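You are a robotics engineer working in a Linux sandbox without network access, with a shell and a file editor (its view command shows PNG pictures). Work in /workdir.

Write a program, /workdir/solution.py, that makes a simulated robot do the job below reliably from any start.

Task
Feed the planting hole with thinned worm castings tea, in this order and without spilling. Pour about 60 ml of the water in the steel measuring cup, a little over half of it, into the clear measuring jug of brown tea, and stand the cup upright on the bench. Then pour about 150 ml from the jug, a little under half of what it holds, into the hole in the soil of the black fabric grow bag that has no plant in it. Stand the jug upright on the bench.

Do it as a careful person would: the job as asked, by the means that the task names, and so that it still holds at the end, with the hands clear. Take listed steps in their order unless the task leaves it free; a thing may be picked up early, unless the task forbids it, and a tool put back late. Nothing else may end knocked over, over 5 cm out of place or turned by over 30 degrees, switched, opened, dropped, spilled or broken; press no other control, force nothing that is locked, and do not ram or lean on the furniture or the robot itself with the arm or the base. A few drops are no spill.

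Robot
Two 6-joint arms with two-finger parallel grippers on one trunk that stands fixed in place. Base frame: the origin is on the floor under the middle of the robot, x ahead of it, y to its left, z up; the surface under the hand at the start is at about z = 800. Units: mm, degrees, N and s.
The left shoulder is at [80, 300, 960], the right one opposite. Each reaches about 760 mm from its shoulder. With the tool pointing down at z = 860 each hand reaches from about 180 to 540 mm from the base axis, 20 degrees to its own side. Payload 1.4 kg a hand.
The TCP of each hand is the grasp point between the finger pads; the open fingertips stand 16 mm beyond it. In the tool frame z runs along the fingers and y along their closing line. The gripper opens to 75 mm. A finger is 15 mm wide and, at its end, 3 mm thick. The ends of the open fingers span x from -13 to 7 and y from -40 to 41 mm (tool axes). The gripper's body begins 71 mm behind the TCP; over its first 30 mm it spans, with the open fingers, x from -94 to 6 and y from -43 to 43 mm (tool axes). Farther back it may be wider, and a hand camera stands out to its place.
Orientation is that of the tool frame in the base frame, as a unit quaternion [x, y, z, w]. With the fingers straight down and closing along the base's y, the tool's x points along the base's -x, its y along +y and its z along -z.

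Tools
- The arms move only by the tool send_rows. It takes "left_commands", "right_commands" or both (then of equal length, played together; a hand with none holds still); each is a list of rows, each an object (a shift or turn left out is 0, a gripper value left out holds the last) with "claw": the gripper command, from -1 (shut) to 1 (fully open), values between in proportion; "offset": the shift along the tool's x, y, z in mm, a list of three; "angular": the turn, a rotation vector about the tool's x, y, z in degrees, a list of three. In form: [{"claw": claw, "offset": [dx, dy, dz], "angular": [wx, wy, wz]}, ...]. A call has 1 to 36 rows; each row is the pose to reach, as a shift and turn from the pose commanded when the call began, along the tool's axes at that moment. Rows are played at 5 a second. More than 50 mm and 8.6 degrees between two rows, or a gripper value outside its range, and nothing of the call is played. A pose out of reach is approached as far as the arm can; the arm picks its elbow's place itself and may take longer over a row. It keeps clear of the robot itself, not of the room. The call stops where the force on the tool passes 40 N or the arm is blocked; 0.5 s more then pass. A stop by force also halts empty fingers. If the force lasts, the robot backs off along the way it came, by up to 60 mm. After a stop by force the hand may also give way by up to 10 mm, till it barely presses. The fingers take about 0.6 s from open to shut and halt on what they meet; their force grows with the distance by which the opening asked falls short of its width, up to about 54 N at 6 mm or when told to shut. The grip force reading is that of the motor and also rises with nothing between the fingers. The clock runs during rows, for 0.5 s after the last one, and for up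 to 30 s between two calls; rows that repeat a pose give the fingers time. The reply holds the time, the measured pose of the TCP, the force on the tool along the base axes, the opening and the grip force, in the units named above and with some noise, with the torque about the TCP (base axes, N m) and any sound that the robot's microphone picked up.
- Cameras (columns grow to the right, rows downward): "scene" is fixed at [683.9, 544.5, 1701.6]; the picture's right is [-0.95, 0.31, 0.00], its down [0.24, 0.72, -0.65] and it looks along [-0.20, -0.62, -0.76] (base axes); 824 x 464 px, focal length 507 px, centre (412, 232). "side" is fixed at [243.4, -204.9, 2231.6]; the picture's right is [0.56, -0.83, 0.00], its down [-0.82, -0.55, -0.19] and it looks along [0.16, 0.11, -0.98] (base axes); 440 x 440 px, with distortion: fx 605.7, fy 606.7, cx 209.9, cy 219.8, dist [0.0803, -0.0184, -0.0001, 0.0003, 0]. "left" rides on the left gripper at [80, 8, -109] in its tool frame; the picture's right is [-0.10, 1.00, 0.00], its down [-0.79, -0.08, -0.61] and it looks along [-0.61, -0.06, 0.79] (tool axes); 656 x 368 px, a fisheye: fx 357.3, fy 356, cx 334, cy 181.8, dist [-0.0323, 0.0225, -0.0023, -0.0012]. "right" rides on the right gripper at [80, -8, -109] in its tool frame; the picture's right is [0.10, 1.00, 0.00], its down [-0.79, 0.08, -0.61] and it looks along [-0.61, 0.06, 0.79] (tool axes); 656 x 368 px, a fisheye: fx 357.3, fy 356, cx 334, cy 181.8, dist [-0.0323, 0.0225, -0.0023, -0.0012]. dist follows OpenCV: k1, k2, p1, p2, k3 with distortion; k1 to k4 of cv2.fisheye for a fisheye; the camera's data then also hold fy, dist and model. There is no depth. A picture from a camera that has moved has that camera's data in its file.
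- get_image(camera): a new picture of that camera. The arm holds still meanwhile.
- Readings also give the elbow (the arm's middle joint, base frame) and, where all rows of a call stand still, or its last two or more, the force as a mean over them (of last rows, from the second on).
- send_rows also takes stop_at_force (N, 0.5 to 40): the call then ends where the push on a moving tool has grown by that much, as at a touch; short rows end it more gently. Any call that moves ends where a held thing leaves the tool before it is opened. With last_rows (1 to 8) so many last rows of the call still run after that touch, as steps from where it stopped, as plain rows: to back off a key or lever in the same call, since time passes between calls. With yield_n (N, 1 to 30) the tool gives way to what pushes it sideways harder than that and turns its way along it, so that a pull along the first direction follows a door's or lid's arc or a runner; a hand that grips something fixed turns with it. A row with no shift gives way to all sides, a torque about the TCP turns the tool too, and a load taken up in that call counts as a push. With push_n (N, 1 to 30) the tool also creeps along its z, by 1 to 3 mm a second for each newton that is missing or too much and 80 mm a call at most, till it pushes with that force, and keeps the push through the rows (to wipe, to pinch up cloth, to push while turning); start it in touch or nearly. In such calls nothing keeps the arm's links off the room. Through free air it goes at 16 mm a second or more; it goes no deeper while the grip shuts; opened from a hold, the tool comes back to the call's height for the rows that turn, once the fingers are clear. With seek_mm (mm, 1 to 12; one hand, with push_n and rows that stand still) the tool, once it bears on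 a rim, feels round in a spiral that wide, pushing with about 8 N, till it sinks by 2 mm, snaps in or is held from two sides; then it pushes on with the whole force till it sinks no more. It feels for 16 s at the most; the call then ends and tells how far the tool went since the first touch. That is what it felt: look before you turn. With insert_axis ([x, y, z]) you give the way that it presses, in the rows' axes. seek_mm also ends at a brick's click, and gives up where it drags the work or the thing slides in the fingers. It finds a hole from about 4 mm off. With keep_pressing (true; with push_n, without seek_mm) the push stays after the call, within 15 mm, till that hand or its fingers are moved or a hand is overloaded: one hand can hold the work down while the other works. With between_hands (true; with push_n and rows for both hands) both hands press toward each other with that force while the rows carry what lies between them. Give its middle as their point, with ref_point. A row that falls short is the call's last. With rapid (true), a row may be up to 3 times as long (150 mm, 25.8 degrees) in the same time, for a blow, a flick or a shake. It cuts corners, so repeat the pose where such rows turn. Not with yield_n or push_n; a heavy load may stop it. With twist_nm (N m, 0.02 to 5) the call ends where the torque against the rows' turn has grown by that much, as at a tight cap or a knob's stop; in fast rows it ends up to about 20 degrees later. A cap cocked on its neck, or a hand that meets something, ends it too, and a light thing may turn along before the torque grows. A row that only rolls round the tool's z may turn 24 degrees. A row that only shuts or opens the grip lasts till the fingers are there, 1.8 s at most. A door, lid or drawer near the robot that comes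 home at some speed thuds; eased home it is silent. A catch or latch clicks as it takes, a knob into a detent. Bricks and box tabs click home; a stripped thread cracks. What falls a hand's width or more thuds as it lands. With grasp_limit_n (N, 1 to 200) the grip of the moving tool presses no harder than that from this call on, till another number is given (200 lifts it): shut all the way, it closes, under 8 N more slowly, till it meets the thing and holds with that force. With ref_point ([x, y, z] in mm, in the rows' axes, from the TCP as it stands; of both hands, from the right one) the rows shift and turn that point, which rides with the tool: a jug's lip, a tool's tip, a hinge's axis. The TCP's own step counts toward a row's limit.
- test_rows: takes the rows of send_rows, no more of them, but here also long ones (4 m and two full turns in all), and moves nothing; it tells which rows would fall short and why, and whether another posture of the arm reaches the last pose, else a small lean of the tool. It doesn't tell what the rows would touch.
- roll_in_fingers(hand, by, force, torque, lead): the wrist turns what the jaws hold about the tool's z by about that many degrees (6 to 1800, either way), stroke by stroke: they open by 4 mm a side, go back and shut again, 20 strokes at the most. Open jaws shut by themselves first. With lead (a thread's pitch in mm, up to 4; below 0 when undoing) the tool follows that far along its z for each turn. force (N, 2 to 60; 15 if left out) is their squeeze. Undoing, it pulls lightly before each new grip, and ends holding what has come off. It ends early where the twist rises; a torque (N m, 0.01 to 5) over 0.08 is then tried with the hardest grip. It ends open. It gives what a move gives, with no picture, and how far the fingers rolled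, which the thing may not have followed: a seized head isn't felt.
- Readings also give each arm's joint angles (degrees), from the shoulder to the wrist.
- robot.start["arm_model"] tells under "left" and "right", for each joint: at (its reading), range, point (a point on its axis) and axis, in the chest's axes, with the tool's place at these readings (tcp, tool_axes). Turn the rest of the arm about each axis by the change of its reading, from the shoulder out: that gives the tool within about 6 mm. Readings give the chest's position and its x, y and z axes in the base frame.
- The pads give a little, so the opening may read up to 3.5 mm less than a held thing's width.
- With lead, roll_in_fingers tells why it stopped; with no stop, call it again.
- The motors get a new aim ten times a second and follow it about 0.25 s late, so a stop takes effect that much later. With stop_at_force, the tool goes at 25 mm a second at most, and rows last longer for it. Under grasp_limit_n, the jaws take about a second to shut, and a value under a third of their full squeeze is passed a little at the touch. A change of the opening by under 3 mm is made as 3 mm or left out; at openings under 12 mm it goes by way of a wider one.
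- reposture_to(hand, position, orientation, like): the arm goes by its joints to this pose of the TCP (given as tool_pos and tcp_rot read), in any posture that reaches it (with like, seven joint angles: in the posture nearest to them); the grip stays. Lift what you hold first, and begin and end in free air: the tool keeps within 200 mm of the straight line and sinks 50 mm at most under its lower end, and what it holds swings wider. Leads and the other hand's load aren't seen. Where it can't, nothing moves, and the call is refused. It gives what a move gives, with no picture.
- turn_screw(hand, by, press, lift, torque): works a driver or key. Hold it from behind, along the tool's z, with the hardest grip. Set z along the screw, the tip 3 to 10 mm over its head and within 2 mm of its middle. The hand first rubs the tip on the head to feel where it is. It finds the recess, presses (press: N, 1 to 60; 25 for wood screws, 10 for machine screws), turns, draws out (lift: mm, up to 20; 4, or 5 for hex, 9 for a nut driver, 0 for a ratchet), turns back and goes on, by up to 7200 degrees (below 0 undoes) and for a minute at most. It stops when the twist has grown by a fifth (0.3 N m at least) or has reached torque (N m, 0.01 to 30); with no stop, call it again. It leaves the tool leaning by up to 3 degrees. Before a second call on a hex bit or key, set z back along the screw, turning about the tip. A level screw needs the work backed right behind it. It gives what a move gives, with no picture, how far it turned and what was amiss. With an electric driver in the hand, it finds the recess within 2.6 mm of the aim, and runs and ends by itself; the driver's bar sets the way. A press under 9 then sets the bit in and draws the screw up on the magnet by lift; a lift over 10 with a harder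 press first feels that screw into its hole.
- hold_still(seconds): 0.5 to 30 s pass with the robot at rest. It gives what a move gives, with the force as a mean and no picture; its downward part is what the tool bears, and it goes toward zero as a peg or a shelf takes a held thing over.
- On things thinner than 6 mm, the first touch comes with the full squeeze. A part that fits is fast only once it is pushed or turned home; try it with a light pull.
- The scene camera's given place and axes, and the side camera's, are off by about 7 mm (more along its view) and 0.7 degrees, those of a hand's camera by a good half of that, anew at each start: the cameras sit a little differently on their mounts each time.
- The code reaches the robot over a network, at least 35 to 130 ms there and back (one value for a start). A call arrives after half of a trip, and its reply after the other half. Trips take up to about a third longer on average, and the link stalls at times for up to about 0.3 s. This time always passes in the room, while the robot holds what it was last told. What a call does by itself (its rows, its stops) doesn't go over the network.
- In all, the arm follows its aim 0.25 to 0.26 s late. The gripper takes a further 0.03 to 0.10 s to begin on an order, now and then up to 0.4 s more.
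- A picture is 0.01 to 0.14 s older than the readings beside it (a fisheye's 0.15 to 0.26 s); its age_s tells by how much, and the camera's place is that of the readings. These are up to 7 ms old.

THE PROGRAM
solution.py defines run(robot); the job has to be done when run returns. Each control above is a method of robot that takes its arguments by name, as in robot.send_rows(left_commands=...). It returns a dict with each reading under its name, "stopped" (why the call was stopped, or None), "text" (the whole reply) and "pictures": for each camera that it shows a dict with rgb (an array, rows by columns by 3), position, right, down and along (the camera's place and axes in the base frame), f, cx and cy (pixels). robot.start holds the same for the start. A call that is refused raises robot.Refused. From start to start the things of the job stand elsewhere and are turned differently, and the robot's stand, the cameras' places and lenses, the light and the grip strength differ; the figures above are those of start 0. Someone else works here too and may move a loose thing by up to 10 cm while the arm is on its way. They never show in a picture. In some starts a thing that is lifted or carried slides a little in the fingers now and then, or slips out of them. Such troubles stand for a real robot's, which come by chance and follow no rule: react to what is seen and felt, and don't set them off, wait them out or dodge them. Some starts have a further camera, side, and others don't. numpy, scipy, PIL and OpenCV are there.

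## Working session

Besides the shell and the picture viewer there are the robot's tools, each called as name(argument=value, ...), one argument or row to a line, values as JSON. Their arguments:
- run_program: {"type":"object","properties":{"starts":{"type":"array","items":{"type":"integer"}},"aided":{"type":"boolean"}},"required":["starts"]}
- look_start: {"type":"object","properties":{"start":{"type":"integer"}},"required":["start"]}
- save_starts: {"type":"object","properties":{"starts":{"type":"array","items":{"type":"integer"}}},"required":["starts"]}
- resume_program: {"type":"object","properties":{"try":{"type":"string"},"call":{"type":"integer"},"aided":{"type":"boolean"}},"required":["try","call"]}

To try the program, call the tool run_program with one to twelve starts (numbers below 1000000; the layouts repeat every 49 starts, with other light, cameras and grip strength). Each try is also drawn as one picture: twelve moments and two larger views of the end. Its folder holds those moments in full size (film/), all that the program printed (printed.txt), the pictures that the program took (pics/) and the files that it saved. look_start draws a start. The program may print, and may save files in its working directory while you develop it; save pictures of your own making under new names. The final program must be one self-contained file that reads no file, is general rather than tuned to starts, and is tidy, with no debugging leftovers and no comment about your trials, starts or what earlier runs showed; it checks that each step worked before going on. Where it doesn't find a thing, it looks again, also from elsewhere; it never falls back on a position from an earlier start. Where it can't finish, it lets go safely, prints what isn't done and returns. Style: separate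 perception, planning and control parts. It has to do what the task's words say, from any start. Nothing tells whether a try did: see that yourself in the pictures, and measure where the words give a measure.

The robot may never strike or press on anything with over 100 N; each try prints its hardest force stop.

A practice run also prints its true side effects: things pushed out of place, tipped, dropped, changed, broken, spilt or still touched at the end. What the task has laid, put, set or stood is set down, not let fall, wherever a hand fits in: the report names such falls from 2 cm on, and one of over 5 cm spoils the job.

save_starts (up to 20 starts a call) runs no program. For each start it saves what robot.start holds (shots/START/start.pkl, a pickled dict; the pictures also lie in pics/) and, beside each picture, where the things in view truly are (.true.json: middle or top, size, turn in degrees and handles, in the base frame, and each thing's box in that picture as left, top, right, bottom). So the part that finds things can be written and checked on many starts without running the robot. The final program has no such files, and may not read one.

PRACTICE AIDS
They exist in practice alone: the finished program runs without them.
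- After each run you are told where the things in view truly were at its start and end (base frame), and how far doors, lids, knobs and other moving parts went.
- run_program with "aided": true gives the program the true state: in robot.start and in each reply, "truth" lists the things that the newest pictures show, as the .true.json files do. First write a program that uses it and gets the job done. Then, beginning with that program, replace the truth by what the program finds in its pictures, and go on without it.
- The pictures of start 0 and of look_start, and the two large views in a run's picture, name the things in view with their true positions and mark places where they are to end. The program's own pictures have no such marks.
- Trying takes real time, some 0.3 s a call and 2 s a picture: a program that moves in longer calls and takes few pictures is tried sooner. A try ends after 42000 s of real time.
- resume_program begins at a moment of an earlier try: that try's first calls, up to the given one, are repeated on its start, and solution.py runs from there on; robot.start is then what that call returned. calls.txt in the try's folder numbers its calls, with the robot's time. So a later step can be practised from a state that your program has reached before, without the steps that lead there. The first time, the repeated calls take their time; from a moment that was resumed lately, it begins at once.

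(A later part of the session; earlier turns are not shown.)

```bash
cd /workdir && cat src/e_planning.py | tail -n +261
```

```text
        return cls(camera, q, poses)[(poses[:, 2, 3] > BENCH + 130) & (poses[:, 2, 2] < -0.15)]

    def __getitem__(self, keep):
        return Views(self.camera, self.q[keep], self.poses[keep])

    def __len__(self):
        return len(self.q)

    @property
    def eyes(self):
        return self.poses[:, :3, 3]

    def framing(self, targets, distance=(0, 1e4), elevation=(0, 90)):
        """Which views show each target, from within this range of distances and elevations."""
        rays = self.eyes[:, None] - targets
        far = length(rays)
        up = np.degrees(np.arcsin(rays[..., 2] / far))
        return ((far > distance[0]) & (far < distance[1]) & (up > elevation[0]) & (up < elevation[1])
                & self.camera.shows(place(inverse(self.poses), targets)))

    def roomy(self, room, most=1500):
        """Those that keep the arm well clear, and by how much."""
        views = self[:most]
        gaps = room.gaps(*self.camera.arm.balls(views.q, FULL_OPENING)).min(-1)
        return views[gaps > 35], gaps[gaps > 35].clip(max=70)

    def onto(self, targets, view, room, screens):
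        """Those that take in all the targets, rated by the room for the arm and by how little the screens hide."""
        views = self[self.framing(targets.mean(0)[None], *view)[:, 0]]
        views = Views(self.camera, views.q, self.camera.arm.tool(views.q) @ self.camera.seat())
        views, gaps = views[views.framing(targets).all(-1)].roomy(room)
        return views, gaps + 400 * screens.sight(views.eyes, targets[::2])


def backdrop(eyes, targets, room, bare):
    """For each eye, the share of the targets that it sees against bare bench."""
    rays = targets - eyes[:, None]
    behind = targets + rays * ((BENCH - targets[:, 2]) / rays[..., 2])[..., None]
    lines = targets + np.linspace(0, 1, 8)[:, None, None, None] * (behind - targets)
    return ((room.gaps(lines).min(0) > 0) & bare(behind)).mean(-1)


# Ranges of distance and elevation to look from.
STEEP_VIEW, WIDE_VIEW, LEVEL_VIEW = ((250, 450), (50, 85)), ((250, 560), (36, 85)), ((290, 520), (24, 45))


class Planner:
    """Chooses views, grips, stands and pours from what is known of the scene and of the arms."""

    def __init__(self, scene, left, right):
        self.scene, self.left, self.right = scene, left, right

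    def other(self, arm):
        return self.left if arm is self.right else self.right

    def holder(self, shape):
        return next((arm for arm in (self.left, self.right) if arm.held and arm.held.shape is shape), None)

    def standing(self, *shapes):
        return [shape for shape in shapes if shape in self.scene.things and not self.holder(shape)]

    def pose(self, shape):
        arm = self.holder(shape)
        return arm.held.pose(arm.tool(arm.q)) if arm else self.scene.things[shape].pose()

    def room(self, arm=None, without=()):
        """The obstacles for an arm; with no arm, those apart from the arms."""
        room, things = Room(), self.scene.things
        for shape in (BAG, CUP, JUG):
            if shape not in things:  # it might be anywhere
                room = room.with_rings([(0, 0, SOLID, 1e5, BENCH + shape.height + 1)])
            elif self.standing(shape) and shape not in without:
                room = room.with_thing(shape, self.pose(shape))
        if things:  # what stands behind the things is not known
            back = max(thing.position[0] for thing in things.values())
            room = room.with_rings([(1e4 + back + 150, 0, SOLID, 1e4, BENCH + 160),
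                                    (1e4 + back + 260, 0, SOLID, 1e4, 3000)])
        if arm is not None:
            other = self.other(arm)
            room = room.with_balls(*body(other, other.q, other.held))
        return room

    def landmarks(self, shape):
        """Points of a vessel that a look at it should take in."""
        if shape is CUP:
            handle = [(105, 0, CUP.height)] if self.scene.orient(CUP) > 0.3 else circle(80, CUP.height, 6)
            return place(self.pose(CUP), np.vstack([circle(48, CUP.height, 6), handle]))
        return place(self.pose(JUG), np.vstack([circle(58, 5, 4), circle(62, 65, 8)]))

    def views_of(self, shape, views, ranges, postures=()):
        """Views of a vessel and their merits, given the postures that the other arm is about to take."""
        arm, targets = views.camera.arm, self.landmarks(shape)
        other = self.other(arm)
        q = np.vstack([other.q, *postures])
        views, merit = views.onto(targets, ranges, self.room(arm).with_balls(*body(other, q, other.held)),
                                  self.room(without=[shape]).with_balls(*other.balls(q)))
        if shape is JUG and len(views):
            dark = Room(FURNITURE[1:]).with_balls(*other.balls(q[-1]))
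            for screen in self.standing(BAG, CUP):
                dark = dark.with_thing(screen, self.pose(screen))
            merit += 200 * backdrop(views.eyes, targets, dark, self.scene.bare)
        return views, merit

    def free_stands(self, shape, room):
        """The bench is known to reach as far forward as the things have stood."""
        cups = [s.thing.position[0] + shape.rim for s in self.scene.sightings if s.thing.shape is CUP]
        return stands(shape, room, self.scene.bare, min([self.pose(BAG)[0, 3] - BAG.rim + 10] + cups))

    def stand(self, arm, room=None):
        """Where an arm can stand what it holds, clear of the room and near where it was taken from."""
        held = arm.held
        poses = self.free_stands(held.shape, room or self.room(arm))
        if not len(poses):
            return held.origin
        score = (pinch_ease(arm, poses @ held.grip, self.room(arm))
                 - length(poses[:, :3, 3] - held.origin[:3, 3]) / 10 - angle_between(poses, held.origin) / 8)
        return poses[score.argmax()]

    def cup_grip(self, jug):
        """The right hand's best grip to take the cup and pour into the jug at this pose: its score, and the grip."""
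        arm, room = self.right, self.room(without=[CUP, JUG]).with_thing(JUG, jug)
        taking = pinch_ease(arm, self.pose(CUP) @ CUP_GRIPS, room)
        grips, taking = CUP_GRIPS[taking > 0], taking[taking > 0]
        if not len(grips):
            return -np.inf, None
        number, _, worth = cup_pours(arm, grips, jug, room)
        score = np.minimum(taking, best_per_grip(number, worth, len(grips)))
        best = np.argmax(score - np.abs(arm.solve(self.pose(CUP) @ grips)[0][:, 5]) / 15)
        return score[best], grips[best]

    def jug_for_cup(self):
        """If the jug stands badly for pouring into it, a better pose and the right hand's grip to bring it there."""
        jug, room = self.pose(JUG), self.room(without=[JUG])
        here = self.cup_grip(jug)[0]
        if here > 15:
            return None
        spots = self.free_stands(JUG, room)
        spots = spots[(angle_between(spots, jug) <= 10) & (length(spots[:, :2, 3] - self.right.base[:2]) < 570)]
        spots = spots[np.argsort(apart(spots, jug))[:40:4]]
        merit = np.array([self.cup_grip(spot)[0] for spot in spots])
        there, pose, grip = bring(self.right, jug, spots, merit, room)
        return (pose, grip) if there > here else None

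    def cup_stand(self):
        """Where to stand the held cup, out of the way of the work with the jug."""
        pose, left_grip, right_grip = self.jug_route()
        way = blend(self.pose(JUG), pose, 5)
        room = self.room(self.right).with_balls(place(way, JUG.skin[::2]), 10.0)
        room = room.with_balls(*self.left.balls(self.left.solve(pose @ left_grip)[0], GRIP_OPENING))
        if right_grip is not None:
            room = room.with_balls(*self.right.balls(self.right.solve(way[::2] @ right_grip)[0], GRIP_OPENING))
        return self.stand(self.right, room)

    def jug_route(self, direct=False):
        """The pose at which the left hand is to take the jug, its grip, and the right hand's if that must bring it."""
        number, _, worth = jug_pours(self.left, JUG_GRIPS, self.pose(BAG), self.room(without=[JUG, CUP]))
        worth = best_per_grip(number, worth, len(JUG_GRIPS))
        good = worth > max(worth.max() - 15, 0)
        if not good.any():
            raise Trouble("the hole is out of reach")
        grips, worth = JUG_GRIPS[good], worth[good]
        blind = 8 * (grips[:, 1, 3] > 0)  # these grips have the scale on the wall that is far from the camera

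        def taking(poses):
            return np.minimum(pinch_ease(self.left, poses @ grips, room), worth) - blind

        room, pose, bringing = self.room(without=[JUG]), self.pose(JUG), None
        here = taking(pose).max()
        if here < 30 and not direct:
            spots = self.free_stands(JUG, room)
            spots = spots[length(spots[:, :2, 3] - self.left.base[:2]) < 680]
            there, *brought = bring(self.right, pose, spots, taking(spots[:, None]).max(1), room)
            if there > here:
                pose, bringing = brought
        if (taking(pose) + blind).max() < 0:
            raise Trouble("the jug is out of reach")
        return pose, grips[(taking(pose) + worth / 4).argmax()], bringing

    def pour(self, arm):
        """The best way of pouring from what an arm holds to whose start there is a free path."""
        held, room = arm.held, self.room()
        ways, target = (cup_pours, JUG) if held.shape is CUP else (jug_pours, BAG)
        _, pours, worth = ways(arm, held.grip[None], self.pose(target), room)
        starts = arm.solve(pours.pose(held.shape.tilts[0]) @ held.grip)[0]
        for best in np.argsort(length(starts - arm.q) / 20 - worth)[:8]:
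            if worth[best] > 0 and plan_path(arm, arm.q, starts[best], room, held) is not None:
                return pours[best]
        raise Trouble(f"no way to pour from the {held.shape.name}")


CUP_FILL = 110.0  # about; the tilts are corrected by what the jug's level shows


@dataclass
class Dosing:
    """The progress of pouring an amount in a few goes, each of which is measured by the level in the jug."""
    shape: Vessel
    wanted: float
    tolerance: float
    caution: float  # the first go with a new grip aims this much short
    start: float = None  # what the jug held before the first go
    done: float = 0.0
    zero: float = None  # the reading that stands for nothing poured
    lag: float = None  # how much farther than its shape suggests the vessel has to be tipped in this grip
    reached: float = None  # the tilt of a go that is not measured yet

    @property
    def sign(self):
        return -1 if self.shape is JUG else 1

    @property
    def finished(self):
        return self.done > self.wanted - self.tolerance

    @property
    def content(self):
        return (self.start if self.shape is JUG else CUP_FILL) - self.done

    def in_jug(self, more=0.0):
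        """What the jug holds once so much more has been poured."""
        return self.start + self.sign * (self.done + more)

    def next_go(self):
        """The tilts at which the flow should begin and end, and the volume that should run."""
        first = self.lag is None
        amount = max(self.wanted - self.done - first * self.caution, 0)
        lag = self.shape.lag if first else self.lag
        return (pouring_tilt(self.shape, self.content) + lag, pouring_tilt(self.shape, self.content - amount) + lag,
                amount)

    def record(self, reading):
        """Take in the volume read in the jug before the first go with a grip, or after a go."""
        if self.reached is None:
            self.zero = reading - self.sign * self.done
        else:
            self.done = self.sign * (reading - self.zero)
            self.lag, self.reached = self.reached - pouring_tilt(self.shape, self.content), None

    def recount(self, volume):
        """Take in what the jug is found to hold when it stands."""
        self.done, self.reached = self.sign * (volume - self.start), None
```

```bash
cd /workdir && cat src/f_control.py
```

```text
# ======================================================================================
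# Control
# ======================================================================================

STIFFNESS = np.radians([80, 80, 80, 10, 10, 10])  # N m per degree
PLAY = np.array([0.2, 0.5, 0.3, 0.22, 0.3, 0.33])  # friction leaves each joint this far behind its command
MOST_ROWS = 36
EMPTY = 1.0  # shut fingers that read less than this hold nothing
SLID = 0.6  # a change of the opening by more than this tells that the held vessel has moved
PARKED = np.array([10.0, -35, 90, 70, 0, 0])
CARRY, CREEP = 0.6, 0.25  # paces


def read_arm(arm, reply):
    reading = pose_of(Rotation.from_quat(reply[f"{arm.side}_tcp_rot"]).as_matrix(), reply[f"{arm.side}_tool_pos"])
    arm.q, arm.opening = arm.solve(reading, bias=0)[0], reply[f"{arm.side}_opening"]


class Drive:
    """Drives one arm along paths of joint angles, making up for its friction and its sag under a load."""

    def __init__(self, robot, arm):
        self.robot, self.arm, self.side = robot, arm, arm.side
        self.weight = 0.0  # the load that the commands allow for
        self.slack = np.zeros(6)  # which way each joint last went, -1 to 1
        self.trim = np.zeros(6)
        self.sent, self.aim = arm.tool(arm.q, bias=0), arm.q

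    @property
    def tool(self):
        return self.arm.tool(self.arm.q)

    @property
    def holding(self):
        return self.arm.held is not None and self.arm.opening > EMPTY

    def _sag(self, q, weight):
        held = self.arm.held
        if not self.holding:
            return 0.0
        centre = place(inverse(held.grip), [(0, 0, 0.3 * held.shape.height)])[0]
        return self.arm.torques(q, weight, centre) / STIFFNESS

    def _send(self, commands, claws=None):
        rows = []
        for k, command in enumerate(commands):
            step = inverse(self.sent) @ command
            rows.append({"offset": step[:3, 3].tolist(),
                         "angular": Rotation.from_matrix(step[:3, :3]).as_rotvec(degrees=True).tolist()})
            if claws is not None:
                rows[-1]["claw"] = float(claws[k])
        reply = self.robot.send_rows(**{f"{self.side}_commands": rows})
        self.sent = commands[-1]
        read_arm(self.arm, reply)
        if reply["stopped"]:
            self.wait(1.5)
            self.aim, self.slack, self.trim = self.arm.q, np.zeros(6), np.zeros(6)
            self.sent = self.arm.tool(self.aim + self._sag(self.aim, self.weight), bias=0)
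            raise Trouble(f"the {self.side} arm was stopped: {reply['stopped']}")

    def _play(self, aims, weights, trims):
        if self.arm.held and not self.holding:
            raise Trouble(f"the {self.arm.held.shape.name} is not in the fingers")
        slacks = []
        for step in np.diff(np.vstack([self.aim, aims]), axis=0):
            self.slack = np.clip(self.slack + step / (1.5 * PLAY), -1, 1)
            slacks.append(self.slack)
        self.aim, self.weight, self.trim = aims[-1], weights[-1], trims[-1]
        self._send(self.arm.tool(aims + PLAY * slacks + trims + self._sag(aims, weights), bias=0))

    def follow(self, path, pace=1.0, weight=None, seconds=0.6):
        """Go along a path, easing in and out, while the load allowed for changes to `weight`."""
        path = np.vstack([self.aim, path])
        tools = self.arm.tool(path)
        steps = np.maximum(length(np.diff(tools[:, :3, 3], axis=0)) / 36, angle_between(tools[:-1], tools[1:]) / 5.5)
        progress = np.r_[0, np.cumsum(steps / pace + 1e-6)]
        rows = max(1.5 * progress[-1], 5 * seconds)
        calls = int(np.ceil(rows / MOST_ROWS))
        time = np.linspace(0, 1, int(np.ceil(rows / calls)) + 1)[1:]
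        before, after, trim = self.weight, self.weight if weight is None else weight, self.trim
        fading = min(progress[-1] * pace / 5, 1)
        for call in range(calls):
            done = (call + time ** 2 * (3 - 2 * time)) / calls
            self._play(resample(path, progress, done * progress[-1]), before + (after - before) * done,
                       trim * (1 - fading * done[:, None]))

    def settle(self, within=2.5):
        """Trim the command until the joints are where they are meant to be."""
        for _ in range(4):
            wanted = self.arm.tool(self.aim)
            if length(wanted[:3, 3] - self.tool[:3, 3]) < within and angle_between(wanted, self.tool) < within / 3:
                return
            trims = self.trim + np.linspace(0.25, 1, 4)[:, None] * np.clip(self.aim - self.arm.q, -2, 2)
            self._play(np.tile(self.aim, (4, 1)), np.full(4, self.weight), trims)

    def relax(self):
        """Command the joints to where they are, so that the arm stops pushing."""
        commands = np.linspace(self.arm.solve(self.sent, bias=0)[0], self.arm.q, 6)[1:]
        self.aim, self.weight, self.slack, self.trim = self.arm.q, 0.0, np.zeros(6), np.zeros(6)
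        self._send(self.arm.tool(commands, bias=0))

    def wait(self, seconds):
        read_arm(self.arm, self.robot.hold_still(seconds=seconds))

    def grip(self, opening, rows=5):
        claws = np.linspace(self.arm.opening, opening, rows + 1)[1:] * 2 / FULL_OPENING - 1
        self._send([self.sent] * rows, np.clip(claws, -1, 1))


class Eyes:
    """The robot's cameras."""

    def __init__(self, robot, *arms):
        self.robot, self.arms = robot, {arm.side: arm for arm in arms}
        self.cameras = {name: Camera(name, data, self.arms.get(name)) for name, data in robot.start["pictures"].items()}
        self.fixed = [name for name in self.cameras if name not in self.arms]

    def snap(self, name, reply=None):
        rgb = (reply or self.robot.get_image(camera=name))["pictures"][name]["rgb"]
        balls = [arm.balls(arm.q) for arm in self.arms.values()]
        return Picture(self.cameras[name], rgb, *(np.concatenate(part) for part in zip(*balls)))


class Hand(Drive):
    """The moves of one hand through the room."""

    def __init__(self, robot, arm, planner, eyes):
        super().__init__(robot, arm)
        self.planner, self.eyes, self.other = planner, eyes, None
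        self.firm_opening = self.seen_opening = FULL_OPENING  # when the fingers shut, and when the grip last showed

    def try_move(self, goal):
        path = plan_path(self.arm, self.aim, goal, self.planner.room(self.arm), self.arm.held)
        if path is not None:
            self.follow(path, CARRY if self.arm.held else 1.0)
        return path is not None

    def move(self, goal):
        if not self.try_move(goal):
            self.other.park()
            if not self.try_move(goal):
                raise Trouble(f"no free way for the {self.side} arm")
        self.settle()

    def park(self):
        if self.arm.held is None:
            self.try_move(PARKED * [-self.arm.sign, 1, 1, 1, 1, 1])

    def slide(self, tool, pace=CREEP, **options):
        self.follow(straight_path(self.arm, blend(self.arm.tool(self.aim), tool)), pace, **options)

    def rise(self, height):
        """Go straight up, as far as the arm can without coming nearer to anything but the vessels below."""
        q, leeway = self.arm.solve(shift(0, 0, np.arange(0, height + 1, 10)) @ self.arm.tool(self.aim))
        gaps = self.planner.room(self.arm, without=(CUP, JUG)).gaps(*self.arm.balls(q)).min(-1)
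        free = (leeway > min(1, leeway[0] - 1)) & (gaps > min(LEAST_GAP, gaps[0] - 3))
        self.follow(q[np.logical_and.accumulate(free)], 0.4)

    def see_grip(self):
        """Update how the vessel sits in the fingers, if the hand's camera shows that."""
        held = self.arm.held
        grip = seen_grip(self.eyes.snap(self.side), held.shape, self.tool, held.grip)
        if grip is not None:
            self.seen_opening = self.arm.opening
            if max(angle_between(grip, held.grip), length(grip[:3, 3] - held.grip[:3, 3])) > held.shape.waver:
                held.grip = grip

    def check_grip(self):
        """The fingers come closer together as the curved wall slides towards their tips."""
        self.see_grip()
        if self.arm.opening < 0.6 * self.firm_opening or abs(self.arm.opening - self.seen_opening) > 2 * SLID:
            raise Trouble(f"the {self.arm.held.shape.name} has slid in the fingers")

    def lift(self, held, volume):
        """Shut the fingers on a vessel and raise it just clear of the bench."""
        self.grip(0, rows=12)
        self.arm.held, self.firm_opening, self.seen_opening = held, self.arm.opening, self.arm.opening
        self.slide(LIFT @ held.origin @ held.grip, weight=held.shape.weight + WATER_WEIGHT * volume, seconds=4)
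        self.settle()
        self.check_grip()

    def carry(self, pose):
        goal, leeway = self.arm.solve(pose @ self.arm.held.grip)
        if leeway < 0:
            raise Trouble(f"the {self.side} arm cannot reach with the {self.arm.held.shape.name}")
        self.move(goal)

    def set_down(self, pose):
        """Lower the held vessel onto its place until the bench holds the hand up, and let go."""
        self.carry(LIFT @ pose)
        self.see_grip()
        tool = pose @ self.arm.held.grip
        self.slide(shift(0, 0, 48) @ tool)
        self.settle(1.5)
        for height in range(40, -25, -8):
            self.slide(shift(0, 0, height) @ tool, seconds=0.8)
            if self.tool[2, 3] > tool[2, 3] + height + 7:
                break
        self.slide(shift(0, 0, self.tool[2, 3] - tool[2, 3] - 7) @ tool, weight=0.0, seconds=3)
        self.let_go()

    def let_go(self):
        self.planner.scene.put(self.arm.held.shape, self.arm.held.pose(self.tool), gently=self.holding)
        self.arm.held = None
        self.relax()
        self.grip(GRIP_OPENING, rows=10)
        self.rise(HOVER)

    @property
    def tilt(self):
        return tilt_of(self.arm.held.pose(self.tool))

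    def tip(self, pour, end, rate, weight=None):
        """Tip the held vessel about its lip, at `rate` degrees a second."""
        start = tilt_of(self.arm.held.pose(self.arm.tool(self.aim)))
        tools = pour.pose(np.linspace(start, end, 12)) @ self.arm.held.grip
        self.follow(straight_path(self.arm, tools), CARRY, weight, seconds=max(abs(end - start) / rate, 0.6))

    def dose(self, pour, dosing):
        """Tip the held vessel for one go, and back; the go is cut short if it slides in the fingers."""
        shape = self.arm.held.shape
        begin, end, amount = dosing.next_go()
        self.check_grip()
        try:
            self.tip(pour, begin - 7, 8)
            self.check_grip()
            self.tip(pour, begin - 4, 2)
            self.settle()
            self.planner.scene.refill(dosing.in_jug(amount), spread=6)
            dosing.reached, tilt, opening = begin, end - 1.5, self.arm.opening
            self.tip(pour, tilt, 4, shape.weight + WATER_WEIGHT * (dosing.content - amount))
            for moment in range(10):
                dosing.reached = self.tilt
                if abs(self.arm.opening - opening) > SLID:
                    break
                if 0 < moment < 5 and self.tilt < end - 0.3:
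                    tilt += 0.8 * (end - self.tilt)
                    self.tip(pour, tilt, 2)
                self.wait(0.5)
        finally:
            self.tip(pour, shape.tilts[0], 10)
```

```bash
cd /workdir && cat src/g_job.py
```

```text
# ======================================================================================
# Looking: moving the cameras to where they can see
# ======================================================================================

class Lookout:
    def __init__(self, eyes, planner, left, right):
        self.eyes, self.planner, self.scene = eyes, planner, planner.scene
        self.left, self.right = left, right
        self.views = {side: Views.sample(eyes.cameras[side]) for side in eyes.arms}
        self.visited = {side: [] for side in eyes.arms}
        self.gauged = None  # the posture that the standing jug was last read from, and where it showed

    def examine(self, name, shapes, reply=None):
        """Take a picture and update these things from it; gives those that it showed."""
        picture = self.eyes.snap(name, reply)
        self.scene.pictures.append(picture)
        return [shape for shape in shapes if self.scene.look_for(picture, shape)]

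    def go_view(self, hand, views, merit, fresh=True):
        """Bring a hand to the best of these views, favouring near ones and, if `fresh`, ones unlike its last."""
        if hand.arm.opening < FULL_OPENING - 5:
            hand.grip(FULL_OPENING)
        merit = merit - length(views.q - hand.arm.q) / 6 - np.abs(views.q[:, 5]) / 10
        if fresh and self.visited[hand.side]:
            merit += length(views.q[:, None] - self.visited[hand.side][-4:]).min(1).clip(max=70)
        for best in np.argsort(-merit)[:4]:
            if hand.try_move(views.q[best]):
                self.visited[hand.side].append(views.q[best])
                hand.wait(0.6)
                return True
        return False

    def look(self, hand, shape):
        """Look at a standing vessel from a new place, taking in the other too if it can; tells whether it showed."""
        others = self.planner.standing(JUG if shape is CUP else CUP)
        for ranges in (STEEP_VIEW, WIDE_VIEW) if shape is CUP else (WIDE_VIEW,):
            views, merit = self.planner.views_of(shape, self.views[hand.side], ranges)
            if len(views) < 5:
                continue
            for other in others:
                merit += 30 * views.framing(self.planner.landmarks(other), *WIDE_VIEW).all(-1)
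            if shape is JUG:
                merit += 30 * views.framing(place(self.planner.pose(JUG), circle(85, 100, 6))).mean(-1)
            if self.go_view(hand, views, merit):
                return shape in self.examine(hand.side, [shape] + others)
        return False

    def search(self, shape):
        """Look over the bench, where a thing is likeliest first, until it shows."""
        hand = self.left if self.right.arm.held else self.right
        known = self.scene.things.get(shape)
        x, y = grid(np.arange(230, 700, 35), np.arange(-560, 300, 35))
        spots = shift(x, y, BENCH + shape.cone.top)
        odds = np.exp(-0.5 * (length(spots[:, :2, 3] - (known.position[:2] if known else (430, -180))) / 150) ** 2)
        spots = place(spots, circle(shape.rim + 15, 0, 4))
        others = self.planner.standing(JUG) if shape is CUP else []
        for _ in range(8):
            views = self.views[hand.side]
            views = views[views.framing(spots[odds.argmax()], *WIDE_VIEW).all(-1)]
            views, gaps = views.roomy(self.planner.room(hand.arm))
            covered = views.framing(spots.reshape(-1, 3), (250, 560), (45, 90))
            covered = covered.reshape(len(views), len(spots), 4).all(-1)
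            gain = covered @ odds
            odds[odds.argmax()] *= 0.3
            if len(views) and self.go_view(hand, views, gaps / 2 + 200 * gain / (gain.max() + 1e-9)):
                if shape in self.examine(hand.side, others + [shape]):
                    return
                odds[covered[length(views.q - self.visited[hand.side][-1]).argmin()]] *= 0.15
        raise Trouble(f"the {shape.name} was not found standing on the bench")

    def find(self, hand, shape):
        if not self.look(hand, shape) and not self.look(hand, shape):
            self.search(shape)

    def locate(self, hand, shape):
        """Look at a vessel until its position and its yaw are sure."""
        for _ in range(8):
            self.find(hand, shape)
            if len(self.scene.sightings_of(shape)) >= 2 and self.scene.orient(shape) > SURE_YAW:
                return
        raise Trouble(f"the {shape.name}'s handle was not made out")

    def survey(self):
        """Find the three things, and learn from looks at them how each arm is off."""
        for hand in (self.right, self.left):
            hand.rise(110)
            hand.park()
        for name in self.eyes.fixed:
            self.examine(name, (BAG, JUG))
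        for shape in (BAG, JUG):
            if shape not in self.scene.things:
                self.search(shape)
        self.look(self.right, JUG)
        self.search(CUP)
        for hand in (self.right, self.left):
            for shape in (JUG, CUP, JUG, CUP, JUG):
                self.look(hand, shape)
            if hand is self.right:
                self.locate(hand, CUP)
            hand.park()
        if self.scene.orient(JUG) < SURE_YAW:
            self.locate(self.right, JUG)

    def go_watch(self, hand, postures, fresh):
        """Bring a hand's camera to where it sees the tea from the side, clear of the other arm's postures."""
        for ranges in (LEVEL_VIEW, WIDE_VIEW):
            if self.go_view(hand, *self.planner.views_of(JUG, self.views[hand.side], ranges, postures), fresh):
                return

    def watch(self, hand, postures):
        """Have a hand's camera watch the standing jug, and see that it shows."""
        for attempt in range(3):
            self.go_watch(hand, postures, fresh=attempt > 0)
            if self.examine(hand.side, [JUG]):
                return
        raise Trouble("the jug does not show where it was")

    def confirm(self, hand, shape, pose):
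        """Where a vessel that a hand is about to take shows, if that is near this pose; else None."""
        if shape is CUP:
            clarity, seen = fit_cup(self.eyes.snap(hand.side), pose, pose, (6, 6, 3, 1, 1, 0, 3))
            if clarity < 0.42 + apart(seen, pose) / 100:
                return None
            return shift(*(seen - pose)[:2, 3] / 2, 0) @ pose
        shown = any(self.examine(name, [JUG]) for name in [hand.other.side] + self.eyes.fixed)
        return self.planner.pose(JUG) if shown and apart(self.planner.pose(JUG), pose) < MOVED else None

    def read_level(self, hand, postures, volumes):
        """The volume in the jug, which is about between these two, as a hand's camera sees it."""
        pose = self.planner.pose(JUG)
        for _ in range(4):
            hand.wait(2)
            stand, freedom = pose[:3, 3], WELL_SEEN if self.planner.standing(JUG) else LIFTED
            if freedom is WELL_SEEN and self.gauged and length(self.gauged[0] - hand.arm.q) < 0.5:
                stand, freedom = self.gauged[1], UNMOVED
            tea = self.scene.gauge(self.eyes.snap(hand.side), stand, min(volumes) - 15, max(volumes) + 15, freedom)
            if tea is not None:
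                if freedom is WELL_SEEN and length(tea.position[:2] - pose[:2, 3]) > 1.5 * MOVED:
                    break
                self.gauged = hand.arm.q, tea.stand.value
                return tea_volume(tea.top.value[0])
            self.go_watch(hand, postures, fresh=True)
        raise Trouble("the tea's level could not be read")

    def take_stock(self):
        """The volume in the standing jug, from a few looks at its side."""
        self.find(self.right, JUG)
        for _ in range(3):
            self.go_watch(self.right, (), fresh=True)
            self.examine(self.right.side, [JUG])
        return self.scene.tea


# ======================================================================================
# The job
# ======================================================================================

MOST_GOES, MOST_ATTEMPTS = 7, 8


class Job:
    def __init__(self, robot):
        self.robot, self.scene = robot, Scene()
        arms = Arm("left"), Arm("right")
        self.planner = Planner(self.scene, *arms)
        for arm in arms:
            read_arm(arm, robot.start)
        self.eyes = Eyes(robot, *arms)
        self.left, self.right = (Hand(robot, arm, self.planner, self.eyes) for arm in arms)
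        self.left.other, self.right.other = self.right, self.left
        self.lookout = Lookout(self.eyes, self.planner, self.left, self.right)
        self.water = Dosing(CUP, wanted=60, tolerance=5, caution=24)
        self.tea = Dosing(JUG, wanted=150, tolerance=10, caution=65)
        self.doubted = None  # a pose at which a vessel did not show to the hand that came for it

    def take(self, hand, shape, grip, volume):
        """Pinch a vessel by its rim, if it is still where it was seen, and lift it."""
        pose = self.planner.pose(shape)
        seen_again = self.doubted is not None and apart(self.doubted, pose) < MOVED / 2
        postures = hand.arm.solve(np.array([LIFT @ pose, pose]) @ grip)[0]
        if shape is JUG:
            hand.park()
            self.lookout.watch(hand.other, postures)
            if apart(self.planner.pose(JUG), pose) > MOVED:
                raise Trouble("the jug is not where it was")
        hand.grip(GRIP_OPENING)
        hand.move(hand.arm.solve(LIFT @ pose @ grip)[0])
        for height in (shape.pinch_depth + 32, 0):
            hand.slide(shift(0, 0, height) @ pose @ grip)
            hand.wait(0.5)
            seen = self.lookout.confirm(hand, shape, pose)
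            if seen is not None:
                pose = seen
                hand.slide(shift(0, 0, height) @ pose @ grip)
            elif not seen_again:
                self.doubted = self.planner.pose(shape)
                raise Trouble(f"the {shape.name} does not show where it was")
            hand.settle(1.5)
        self.doubted = None
        hand.lift(Held(shape, grip, pose), volume)

    def measure(self, dosing, watcher, postures=()):
        most = 0 if dosing.reached is None else 0.8 * dosing.content
        dosing.record(self.lookout.read_level(watcher, postures, (dosing.in_jug(), dosing.in_jug(most))))
        self.scene.refill(dosing.in_jug())

    def catch_up(self, dosing):
        """Note what the jug holds before a pour, or after a go that was broken off."""
        if dosing.zero is None:
            dosing.start = self.scene.tea
        elif dosing.reached is not None:
            dosing.recount(self.lookout.take_stock())

    def add_water(self):
        """Pour from the held cup into the jug, while the other hand's camera reads the level."""
        hand, watcher, water = self.right, self.left, self.water
        self.lookout.locate(watcher, JUG)
        jug, pour = self.planner.pose(JUG), self.planner.pour(hand.arm)
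        postures = hand.arm.solve(pour.pose(np.array(CUP.tilts)) @ hand.arm.held.grip)[0]
        self.lookout.watch(watcher, postures)
        if apart(self.planner.pose(JUG), jug) > MOVED:
            raise Trouble("the jug is not where it was")
        hand.move(postures[0])
        self.measure(water, watcher, postures)
        water.lag = None
        for _ in range(MOST_GOES):
            if water.finished:
                return
            hand.dose(pour, water)
            self.measure(water, watcher, postures)
        raise Trouble("too little water has run")

    def bring_jug(self, pose, grip):
        self.take(self.right, JUG, grip, self.scene.tea)
        self.left.park()
        self.right.set_down(pose)
        self.right.park()
        self.lookout.locate(self.left, JUG)

    def fetch_cup(self):
        better = self.planner.jug_for_cup()
        if better:
            self.bring_jug(*better)
            self.left.park()
            self.lookout.locate(self.right, CUP)
        score, grip = self.planner.cup_grip(self.planner.pose(JUG))
        if score < 0:
            raise Trouble("the cup cannot be brought to the jug")
        self.take(self.right, CUP, grip, self.water.content)

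    def thin_tea(self):
        self.catch_up(self.water)
        if not self.water.finished:
            self.fetch_cup()
            self.add_water()
            self.left.park()
            self.right.set_down(self.planner.cup_stand())
        self.lookout.locate(self.right, CUP)

    def fetch_jug(self):
        """Get the jug into the left hand, by way of the right one if need be."""
        self.lookout.locate(self.right, JUG)
        pose, grip, bringing = self.planner.jug_route()
        if bringing is not None:
            self.bring_jug(pose, bringing)
            grip = self.planner.jug_route(direct=True)[1]
        self.take(self.left, JUG, grip, self.scene.tea)

    def pour_tea(self):
        """Pour from the held jug into the hole; between the goes, the level is read over the bare bench."""
        hand, watcher, tea = self.left, self.right, self.tea
        self.catch_up(tea)
        self.lookout.go_watch(watcher, (), fresh=False)
        self.measure(tea, watcher)
        tea.lag = None
        for _ in range(MOST_GOES):
            if tea.finished:
                return
            for name in self.eyes.fixed:
                self.lookout.examine(name, [BAG])
            pour = self.planner.pour(hand.arm)
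            hand.carry(pour.pose(JUG.tilts[0]))
            hand.dose(pour, tea)
            hand.check_grip()
            hand.carry(LIFT @ hand.arm.held.origin)
            hand.check_grip()
            hand.slide(LIFT @ hand.arm.held.origin @ hand.arm.held.grip, seconds=1.5)
            self.measure(tea, watcher)
        raise Trouble("too little tea has run")

    def feed_hole(self):
        tea = self.tea
        self.catch_up(tea)
        if not tea.finished:
            self.fetch_jug()
            self.pour_tea()
            self.left.set_down(self.left.arm.held.origin)
            self.left.park()
            self.scene.refill(tea.in_jug(), spread=3)
            tea.recount(self.lookout.take_stock())
        if tea.done < tea.wanted - 2 * tea.tolerance:
            raise Trouble("too little tea has run")

    def free_hands(self):
        """Stand down what the hands hold, and draw them back."""
        for hand in (self.right, self.left):
            if hand.holding:
                hand.other.park()
                hand.set_down(self.planner.stand(hand.arm))
            elif hand.arm.held:
                hand.let_go()
            else:
                hand.rise(HOVER)
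        for hand in (self.right, self.left):
            hand.park()

    def recover(self):
        """Get back to empty hands, and find the vessels anew."""
        for hand in (self.right, self.left):
            if hand.holding:
                for shape in self.planner.standing(CUP, JUG):
                    self.lookout.look(hand.other, shape)
        self.free_hands()
        for shape in self.planner.standing(CUP, JUG):
            self.lookout.locate(self.right, shape)

    def attempt(self, *moves):
        """Make these moves in turn; tells whether they all worked."""
        try:
            for move in moves:
                move()
        except (Trouble, self.robot.Refused) as trouble:
            print(f"Held up: {trouble}.")
            return False
        return True

    def do(self):
        steps = [("finding the things", self.lookout.survey),
                 ("adding the water to the tea and standing the cup", self.thin_tea),
                 ("pouring the tea into the hole and standing the jug", self.feed_hole)]
        for name in self.eyes.fixed:
            self.lookout.examine(name, (BAG, JUG), self.robot.start)
        while steps:
            step = steps[0][1]
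            if not (self.attempt(step) or any(self.attempt(self.recover, step) for _ in range(MOST_ATTEMPTS))):
                any(self.attempt(self.free_hands) for _ in range(3))
                print("Not done:", "; ".join(words for words, _ in steps) + ".")
                break
            steps.pop(0)
        self.attempt(self.right.park, self.left.park)
        print(f"Water added: {self.water.done:.0f} ml. Tea poured: {self.tea.done:.0f} ml.")


def run(robot):
    Job(robot).do()
```

```bash
cd /workdir && cat dev/hooks.py dev/x2.py dev/sub.py dev/tr.sh dev/pick.py dev/data.py dev/levels.py; ls runs | tail -40
```

```text
# ---------------- dev hooks (not part of the final program)
import pickle, time, traceback, functools
np.set_printoptions(precision=1, suppress=True, linewidth=200)
LOG, OUT, STATE = [], [], {"t": 0, "truth": {}}
def say(*w):
    OUT.append(f"{STATE['t']:6.1f} " + " ".join(f"{x:.1f}" if isinstance(x, float) else str(x) for x in w))
class Spy:
    def __init__(s, r): s.r, s.start, s.Refused = r, r.start, r.Refused; s.see(r.start)
    def see(s, rep):
        STATE["t"] = rep.get("time", STATE["t"])
        for t in rep.get("truth") or []:
            old = STATE["truth"].get(t["name"]); STATE["truth"][t["name"]] = t
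            job = STATE.get("job"); held = {h.arm.held.shape.name: h.arm for h in (job.left, job.right) if h.arm.held} if job else {}
            name = t["name"].split()[-1]
            if old and "centre" in t and name not in held and (length(np.subtract(old["centre"], t["centre"])) > 6 or abs(wrap(old.get("yaw", 0) - t.get("yaw", 0))) > 6):
                say("** MOVED", t["name"], old["centre"], old.get("yaw"), "->", t["centre"], t.get("yaw"), "tilt", t.get("tilt"), "tcp", rep.get("left_tool_pos"), rep.get("right_tool_pos"))
            if name in held and "left_tcp_rot" in rep and t["name"].startswith("measuring"):
                h = held[name]; rd = pose_of(Rotation.from_quat(rep[f"{h.side}_tcp_rot"]).as_matrix(), rep[f"{h.side}_tool_pos"])
                rel = inverse(true_frame(t, h.held.pose(h.tool(h.solve(rd, bias=0)[0])))) @ h.tool(h.solve(rd, bias=0)[0]); last = STATE.get("rel")
                if last and last[0] is h.held and (rel[2, 3] - last[1][2, 3] > 7.5 or angle_between(rel, last[1]) > 9):
                    say("** SLID", name, rel[:3, 3] - last[1][:3, 3], Rotation.from_matrix(last[1][:3, :3].T @ rel[:3, :3]).as_rotvec(degrees=True), "opening", rep[f"{h.side}_opening"])
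                STATE["rel"] = (h.held, rel)
        odd = [(k, rep[k]) for k in rep if "reach" in k or "sound" in k or "short" in k or (k == "stopped" and rep[k])]
        if odd: say("!!", odd)
        return rep
    def __getattr__(s, n): return lambda **k: s.see(getattr(s.r, n)(**k))
def true_frame(t, near=None):
    from scipy.optimize import least_squares
    if "bag" in t["name"]: return shift(t["centre"][0], t["centre"][1], 800)
    mid, handle = {"measuring cup": ((43.5, 0, 26), (91.5, 0, 51)), "measuring jug": ((15.1, 0, 72.3), (96.3, 0, 80))}[t["name"]]
    size = np.array(t["size"]); corners = np.stack(grid(*[(-a / 2, a / 2) for a in size]), -1)
    def res(v):
        R = nudge(np.r_[0, 0, 0, v])
        return np.r_[R[:3, :3] @ np.subtract(handle, mid) - np.subtract(t["handles"][0], t["centre"]), wrap(bearing(R[:3, 0]) - t["yaw"]) * np.hypot(*R[:2, 0]), tilt_of(R) - t["tilt"],
                     0.5 * (np.ptp(place(R, corners)[:, 2]) - np.ptp(t["foot_top_z"]))]
    fits = sorted((least_squares(res, Rotation.from_matrix((turn("z", t["yaw"]) @ turn("z", a) @ turn("y", t["tilt"] + .1) @ turn("z", -a))[:3, :3]).as_rotvec(degrees=True)) for a in (45, 135, 225, 315)), key=lambda f: f.cost)
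    if near is not None: fits = sorted([f for f in fits if f.cost < fits[0].cost + 1.5], key=lambda f: angle_between(nudge(np.r_[0, 0, 0, f.x]), near))
    return nudge(np.r_[t["centre"], fits[0].x]) @ shift(*-np.array(mid))
def truth_of(shape): return STATE["truth"].get({"cup": "measuring cup", "jug": "measuring jug", "bag": "open grow bag"}[shape.name])
def tr(shape, believed=None):
    t = truth_of(shape)
    if not t: return ""
    P = true_frame(t, believed)
    if believed is None: return f"TRUE {P[:3, 3]} yaw {t['yaw']} tilt {t['tilt']}"
    top = [(0, 0, shape.height)]
    return f"ERR top {(place(P, top) - place(believed, top))[0]} rot {Rotation.from_matrix(P[:3, :3] @ believed[:3, :3].T).as_rotvec(degrees=True)} tilt {t['tilt']}"
def traced(cls, name, after=None):
    f = getattr(cls, name)
    @functools.wraps(f)
    def g(self, *a, **k):
        t0 = time.process_time(); r = f(self, *a, **k)
        say(name, *[getattr(x, "side", None) or getattr(x, "name", None) or "" for x in a], after(self, r, *a) if after else "", f"({time.process_time() - t0:.0f}s)")
        return r
    setattr(cls, name, g)
def thing_text(sc, sh):
    t = sc.things.get(sh)
    return t and f"{t.position[:2]} yaw {t.yaw:.0f} top {t.top.value[0]:.1f} n{len(sc.sightings_of(sh))} strain {sc._strain():.0f} {tr(sh) or ''}"
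_snap = Eyes.snap
def snap(self, name, reply=None):
    reply = reply or self.robot.get_image(camera=name)
    p = _snap(self, name, reply)
    p.index = len(LOG); arms = list(self.arms.values())
    LOG.append(dict(cam=name, tag=f"{STATE['t']:.0f}s", pic=dict(reply["pictures"][name], rgb=cv2.imencode(".jpg", reply["pictures"][name]["rgb"][..., ::-1], [cv2.IMWRITE_JPEG_QUALITY, 97, cv2.IMWRITE_JPEG_SAMPLING_FACTOR, cv2.IMWRITE_JPEG_SAMPLING_FACTOR_444])[1]), q={a.side: a.q for a in arms},
                    opening={a.side: a.opening for a in arms}, pose=p.pose(), truth=dict(STATE["truth"])))
    for a in arms:
        if a.held: LOG[-1].update(grip=a.held.grip, holder=a.side, tool=a.tool(a.q), **({"held": a.held.shape.name} if a.side == name else {}))
    return p
Eyes.snap = snap
def note(*w):
    job = STATE["job"]
    for h in (job.left, job.right):
        if h.arm.held:
            if STATE["truth"]: job.eyes.snap(h.side)
            w += (f"pic {len(LOG) - 1} open {h.arm.opening}", tr(h.arm.held.shape, h.arm.held.pose(h.tool)))
    say(*w)
def before(cls, name, g):
    f = getattr(cls, name)
    def h(self, *a, **k):
        g(self, *a); return f(self, *a, **k)
    setattr(cls, name, h)
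before(Hand, "tip", lambda s, pour, end, rate, *a: rate == 10 and note("pouring", float(s.tilt)))
before(Hand, "dose", lambda s, pour, d: note("go", *map(float, d.next_go()), pour.spot, pour.heading))
before(Hand, "let_go", lambda s: note("down"))
_look_for = Scene.look_for
def look_for(self, p, sh):
    old = self.things.get(sh); r = _look_for(self, p, sh)
    say("  pic", p.index, p.camera.name, sh.name, "MISS" if not r else ("NEW " if self.things[sh] is not old else "") + thing_text(self, sh)); return r
Scene.look_for = look_for
_orient = Scene.orient
def orient(self, sh):
    r = _orient(self, sh); key = (sh.name, len(self.sightings_of(sh)), self.things[sh].yaw)
    if STATE.get(sh.name) != key: say("orient", *key, f"margin {r:.2f}")
    STATE[sh.name] = key; return r
Scene.orient = orient
_trace = trace
def trace(*a, **k):
    r = _trace(*a, **k); STATE.setdefault("traced", []).append(r); return r
before(Scene, "gauge", lambda *a: STATE.update(traced=[]))
def gauge_text(s, r, p, *a):
    m, g = max(STATE["traced"], key=lambda x: x[0])
    return f"pic {p.index} {'ok' if r else 'BAD'} merit {m:.2f} vis {g.visible:.2f} size {g.size:.0f} {tea_volume(g.thing.top.value[0]):.1f} ml {g.thing.stand.value[:3] - a[0][:3]}"
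traced(Scene, "gauge", gauge_text)
traced(Dosing, "record", lambda s, r, *a: f"{s.shape.name} done {s.done:.1f} lag {s.lag or 0:.1f}")
def logged_fit(f, sh):
    def g(p, pose, *a):
        t0 = time.process_time(); m, P = f(p, pose, *a)
        say("fit", sh.name, "pic", p.index, f"{m:.2f}", (P - pose)[:3, 3], f"ang {angle_between(P, pose):.0f} tilt {tilt_of(pose):.1f}>{tilt_of(P):.1f} ({time.process_time() - t0:.1f}s)"); return m, P
    return g
fit_cup, fit_jug = logged_fit(fit_cup, CUP), logged_fit(fit_jug, JUG)
traced(Dosing, "recount", lambda s, r, v: f"{s.shape.name} {v:.1f} done {s.done:.1f}")
_read_arm = read_arm
def read_arm(arm, reply):
    o = arm.opening; _read_arm(arm, reply)
    if arm.held and abs(o - arm.opening) > 0.35: say("opening", arm.side, o, arm.opening, f"tilt {tilt_of(arm.held.pose(arm.tool(arm.q))):.0f}", traceback.extract_stack()[-6].name)
_slide = Hand.slide
def slide(self, tool, *a, **k):
    _slide(self, tool, *a, **k)
    if k.get("seconds") == 0.8: STATE.setdefault("feel", []).append(round(self.tool[2, 3] - tool[2, 3]))
    elif "feel" in STATE: say("feel", STATE.pop("feel"))
Hand.slide = slide
traced(Drive, "grip", lambda s, r, *a: f"{s.side} {s.arm.opening} {tr(CUP) or ''} {tr(JUG) or ''}")
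traced(Job, "take", lambda s, r, h, sh, *a: note("lifted") or f"grip az {bearing(h.arm.held.grip[:3, 3]):.0f} lean {180 - tilt_of(h.arm.held.grip):.0f} q {h.arm.q}")
traced(Hand, "set_down", lambda s, r, p: f"{p[:2, 3]} yaw {bearing(p[:3, 0]):.0f}")
traced(Planner, "jug_route", lambda s, r, *a: f"{r[0][:2, 3]} yaw {bearing(r[0][:3, 0]):.0f} carry {r[2] is not None}")
_plan_path = plan_path
def plan_path(arm, a, b, room, held=None):
    r = _plan_path(arm, a, b, room, held)
    if r is None: say("  NO PATH", arm.side, a, b)
    return r
before(Job, "do", lambda s: STATE.update(job=s))
_print = print
def print(*w, **k): say("PRINT", *w); _print(*w, **k)
_run = run
def run(robot):
    try: _run(Spy(robot))
    except BaseException: say(traceback.format_exc()); _print(traceback.format_exc().splitlines()[-1])
    finally:
        _print(*[l[:130] for l in OUT if "** MOVED" in l or "!!" in l][:3], f"slides {sum('SLID' in l for l in OUT)}", sep="\n")
        open("trace.txt", "w").write("\n".join(OUT)); pickle.dump(LOG, open("log.pkl", "wb"))

def run(robot):
    a = Arm("right"); read_arm(a, robot.start); d = Drive(robot, a)
    def show(tag):
        r = robot.hold_still(seconds=0.5); read_arm(a, r)
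        t = [t for t in r.get("truth", []) if t["name"] == "measuring cup"]
        print(tag, r["right_tool_pos"][2], r["right_opening"], r["right_grip_force"], *[(x["foot_top_z"], x["yaw"], x["tilt"]) for x in t])
    robot.get_image(camera="right")
    robot.send_rows(right_commands=[{"claw": -1}] * 3, grasp_limit_n=12); show("start")
    base = a.tool(a.q)
    for h in (20, 36, 42, 48, 54, 70, 100):
        try: d.follow(straight_path(a, [shift(0, 0, h) @ base]), seconds=0.8)
        except Trouble as e: print(e)
        show(h)
def sub(f,a,b):
    f={'a':'a_geometry','b':'b_robot','c':'c_shapes','d':'d_perception','e':'e_planning','f':'f_control','g':'g_job'}.get(f,f)
    f='/workdir/dev/hooks.py' if f=='h' else '/workdir/src/'+f+'.py'
    s=open(f).read(); assert s.count(a)==1,(f,a,s.count(a)); open(f,'w').write(s.replace(a,b))
def between(f,a,b,new):
    f='/workdir/src/'+f+'.py';s=open(f).read();i=s.index(a);j=s.index(b,i) if b else len(s);open(f,'w').write(s[:i]+new+s[j:])
#!/bin/sh
# tr.sh RUN pattern [width]
grep -E "$2" /workdir/runs/$1/trace.txt | sed 's/  */ /g; s/ (0s)//' | cut -c1-${3:-150}
import sys,pickle,cv2
sys.path.insert(0,'/workdir/dev')
from mont import mont
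from logs import read_log
# pick.py cols scale RUN:i,j ...
ims=[];lab=[]
for a in sys.argv[3:]:
    r,sel=a.split(':');L=read_log(r)
    for i in map(int,sel.split(',')):
        im=cv2.cvtColor(L[i]['pic']['rgb'],cv2.COLOR_RGB2BGR)
        if im.shape[0]!=368: k=368/im.shape[0];im=cv2.resize(im,None,fx=k,fy=k,interpolation=cv2.INTER_AREA)
        ims.append(im);lab.append(f"s{r.split('start')[1]} #{i} {L[i]['cam']}")
mont(ims,'/tmp/m.png',int(sys.argv[1]),float(sys.argv[2]),lab)
exec(open('/workdir/dev/load.py').read())
def rig(st):
    arms={h:Arm(h) for h in ('left','right')}
    for h in arms: arms[h].q=arms[h].solve(read_pose(st,h),0)[0]
    cams={n:Camera(n,d,arms.get(n)) for n,d in st['pictures'].items()}
    return arms,cams
def mkpic(arms,cams,name,d,st):
    qs={h:arms[h].solve(read_pose(st,h),0)[0] for h in arms}
    B=[arms[h].balls(qs[h],st[h+'_opening']) for h in arms]
    for h in arms: arms[h].q=qs[h]
    return Picture(cams[name],d['rgb'],np.vstack([b[0] for b in B]),np.concatenate([b[1] for b in B]))
def dataset(run):
    s=int(run.split('start')[1]);arms,cams=rig(start(s%49));L=pickle.load(open(run+'/log.pkl','rb'))
    return arms,cams,[mkpic(arms,cams,e['cam'],e['pic'],e['st']) for e in L],truth(s%49)
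def true_things(T):
    out={}
    for sh,n in ((CUP,'measuring cup'),(JUG,'measuring jug')):
        if n in T: out[sh]=Thing(sh,true_pose(T[n])[:3,3]);out[sh].yaw=T[n]['yaw']
    out[BAG]=Thing(BAG,[*T['open grow bag']['centre'][:2],800]);return out
def show(p,things=(),gamma=.8):
    im=(np.clip(p.rgb[...,::-1]*.9,0,1)**gamma*255).astype(np.uint8).copy();im[p.free==0,0]=160
    for t in things:
        _,_,px,n,v=t.outline(p,36)
        for a,b in zip(px[v],n[v]): cv2.line(im,tuple(a.round().astype(int).tolist()),tuple((a+4*b).round().astype(int).tolist()),(0,255,0),1)
    return im
_s=open('/workdir/dev/hooks.py').read()
exec(_s[_s.index('def true_frame'):_s.index('def truth_of')])
NAMES={CUP:'measuring cup',JUG:'measuring jug',BAG:'open grow bag'}
def logged(run):
    """Pictures of a hooked run, each with the camera pose believed at the time; .e is the log entry."""
    from logs import read_log;L=read_log(run);arms={h:Arm(h) for h in ('left','right')};cams={};out=[]
    for i,e in enumerate(L):
        n=e['cam']
        for h in arms: arms[h].q=e['q'][h]
        if n not in cams: cams[n]=Camera(n,e['pic'],arms.get(n))
        B=[arms[h].balls(e['q'][h],e['opening'][h]) for h in arms]
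        p=Picture(cams[n],e['pic']['rgb'],np.vstack([b[0] for b in B]),np.concatenate([b[1] for b in B]))
        p.pose=(lambda P:(lambda:P))(e['pose']);p.e=e;p.index=i;out.append(p)
    return out
def tpose(p,shape): return true_frame(p.e['truth'][NAMES[shape]])
"""Independent check of the amounts: the standing jug's level in all hand pictures, by phase."""
import sys,re; sys.path.insert(0,'/workdir/dev')
exec(open('/workdir/dev/data.py').read())
for run in sys.argv[1:]:
    lines=open(f'/workdir/runs/{run}/trace.txt').read().splitlines()
    times={k:[float(l.split()[0]) for l in lines if 'record' in l and k+' done' in l] for k in ('cup','jug')}
    pos={int(m[1]):np.array([float(m[2]),float(m[3]),BENCH]) for l in lines for m in [re.search(r'pic (\d+) (?:left|right) jug (?:NEW )?\[ *(\S+) +(\S+?) *\]',l)] if m}
    ph=[[],[],[]]
    for p in logged(run):
        if p.index not in pos: continue
        t=float(p.e['tag'][:-1]);k=0 if not times['cup'] or t<times['cup'][0] else 1 if t>times['cup'][-1] and (not times['jug'] or t<times['jug'][0]) else 2 if times['jug'] and t>times['jug'][-1] else None
        if k is None: continue
        m,s=max((trace(p,JUG,pos[p.index],(30,30,1.5,.3,.3),Unknown([l],8)) for l in range(18,60,5)),key=lambda x:x[0])
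        eye=p.pose()[:3,3]-pos[p.index]
        if m>.55 and s.visible>.85: ph[k].append((tea_volume(s.thing.top.value[0]),(length(eye[:2])/length(eye)**2)**2))
    v=[np.average([a for a,_ in x],weights=[w for _,w in x]) if x else np.nan for x in ph]
    print(run,*[f"{a:.0f}±{np.std([b for b,_ in x]) if x else 0:.0f}({len(x)})" for a,x in zip(v,ph)],f"water {v[1]-v[0]:.0f} tea {v[1]-v[2]:.0f} | said",*re.findall(r'(\d+) ml\.',lines[-1]),'| true tilts',*[l.split()[-1] for l in lines if ' pouring ' in l and 'tilt' in l])
014_start4
014_start5
015_start0
015_start1
015_start2
015_start3
015_start6
015_start7
015_start8
015_start9
016_start0
016_start10
016_start11
016_start3
016_start6
016_start7
016_start8
016_start9
017_start1
017_start12
017_start27
017_start29
017_start3
017_start30
017_start34
017_start37
017_start48
017_start8
018_start1
019_start1
019_start100
019_start111
019_start12
019_start122
019_start133
019_start27
019_start3
019_start34
019_start8
020_start1
```

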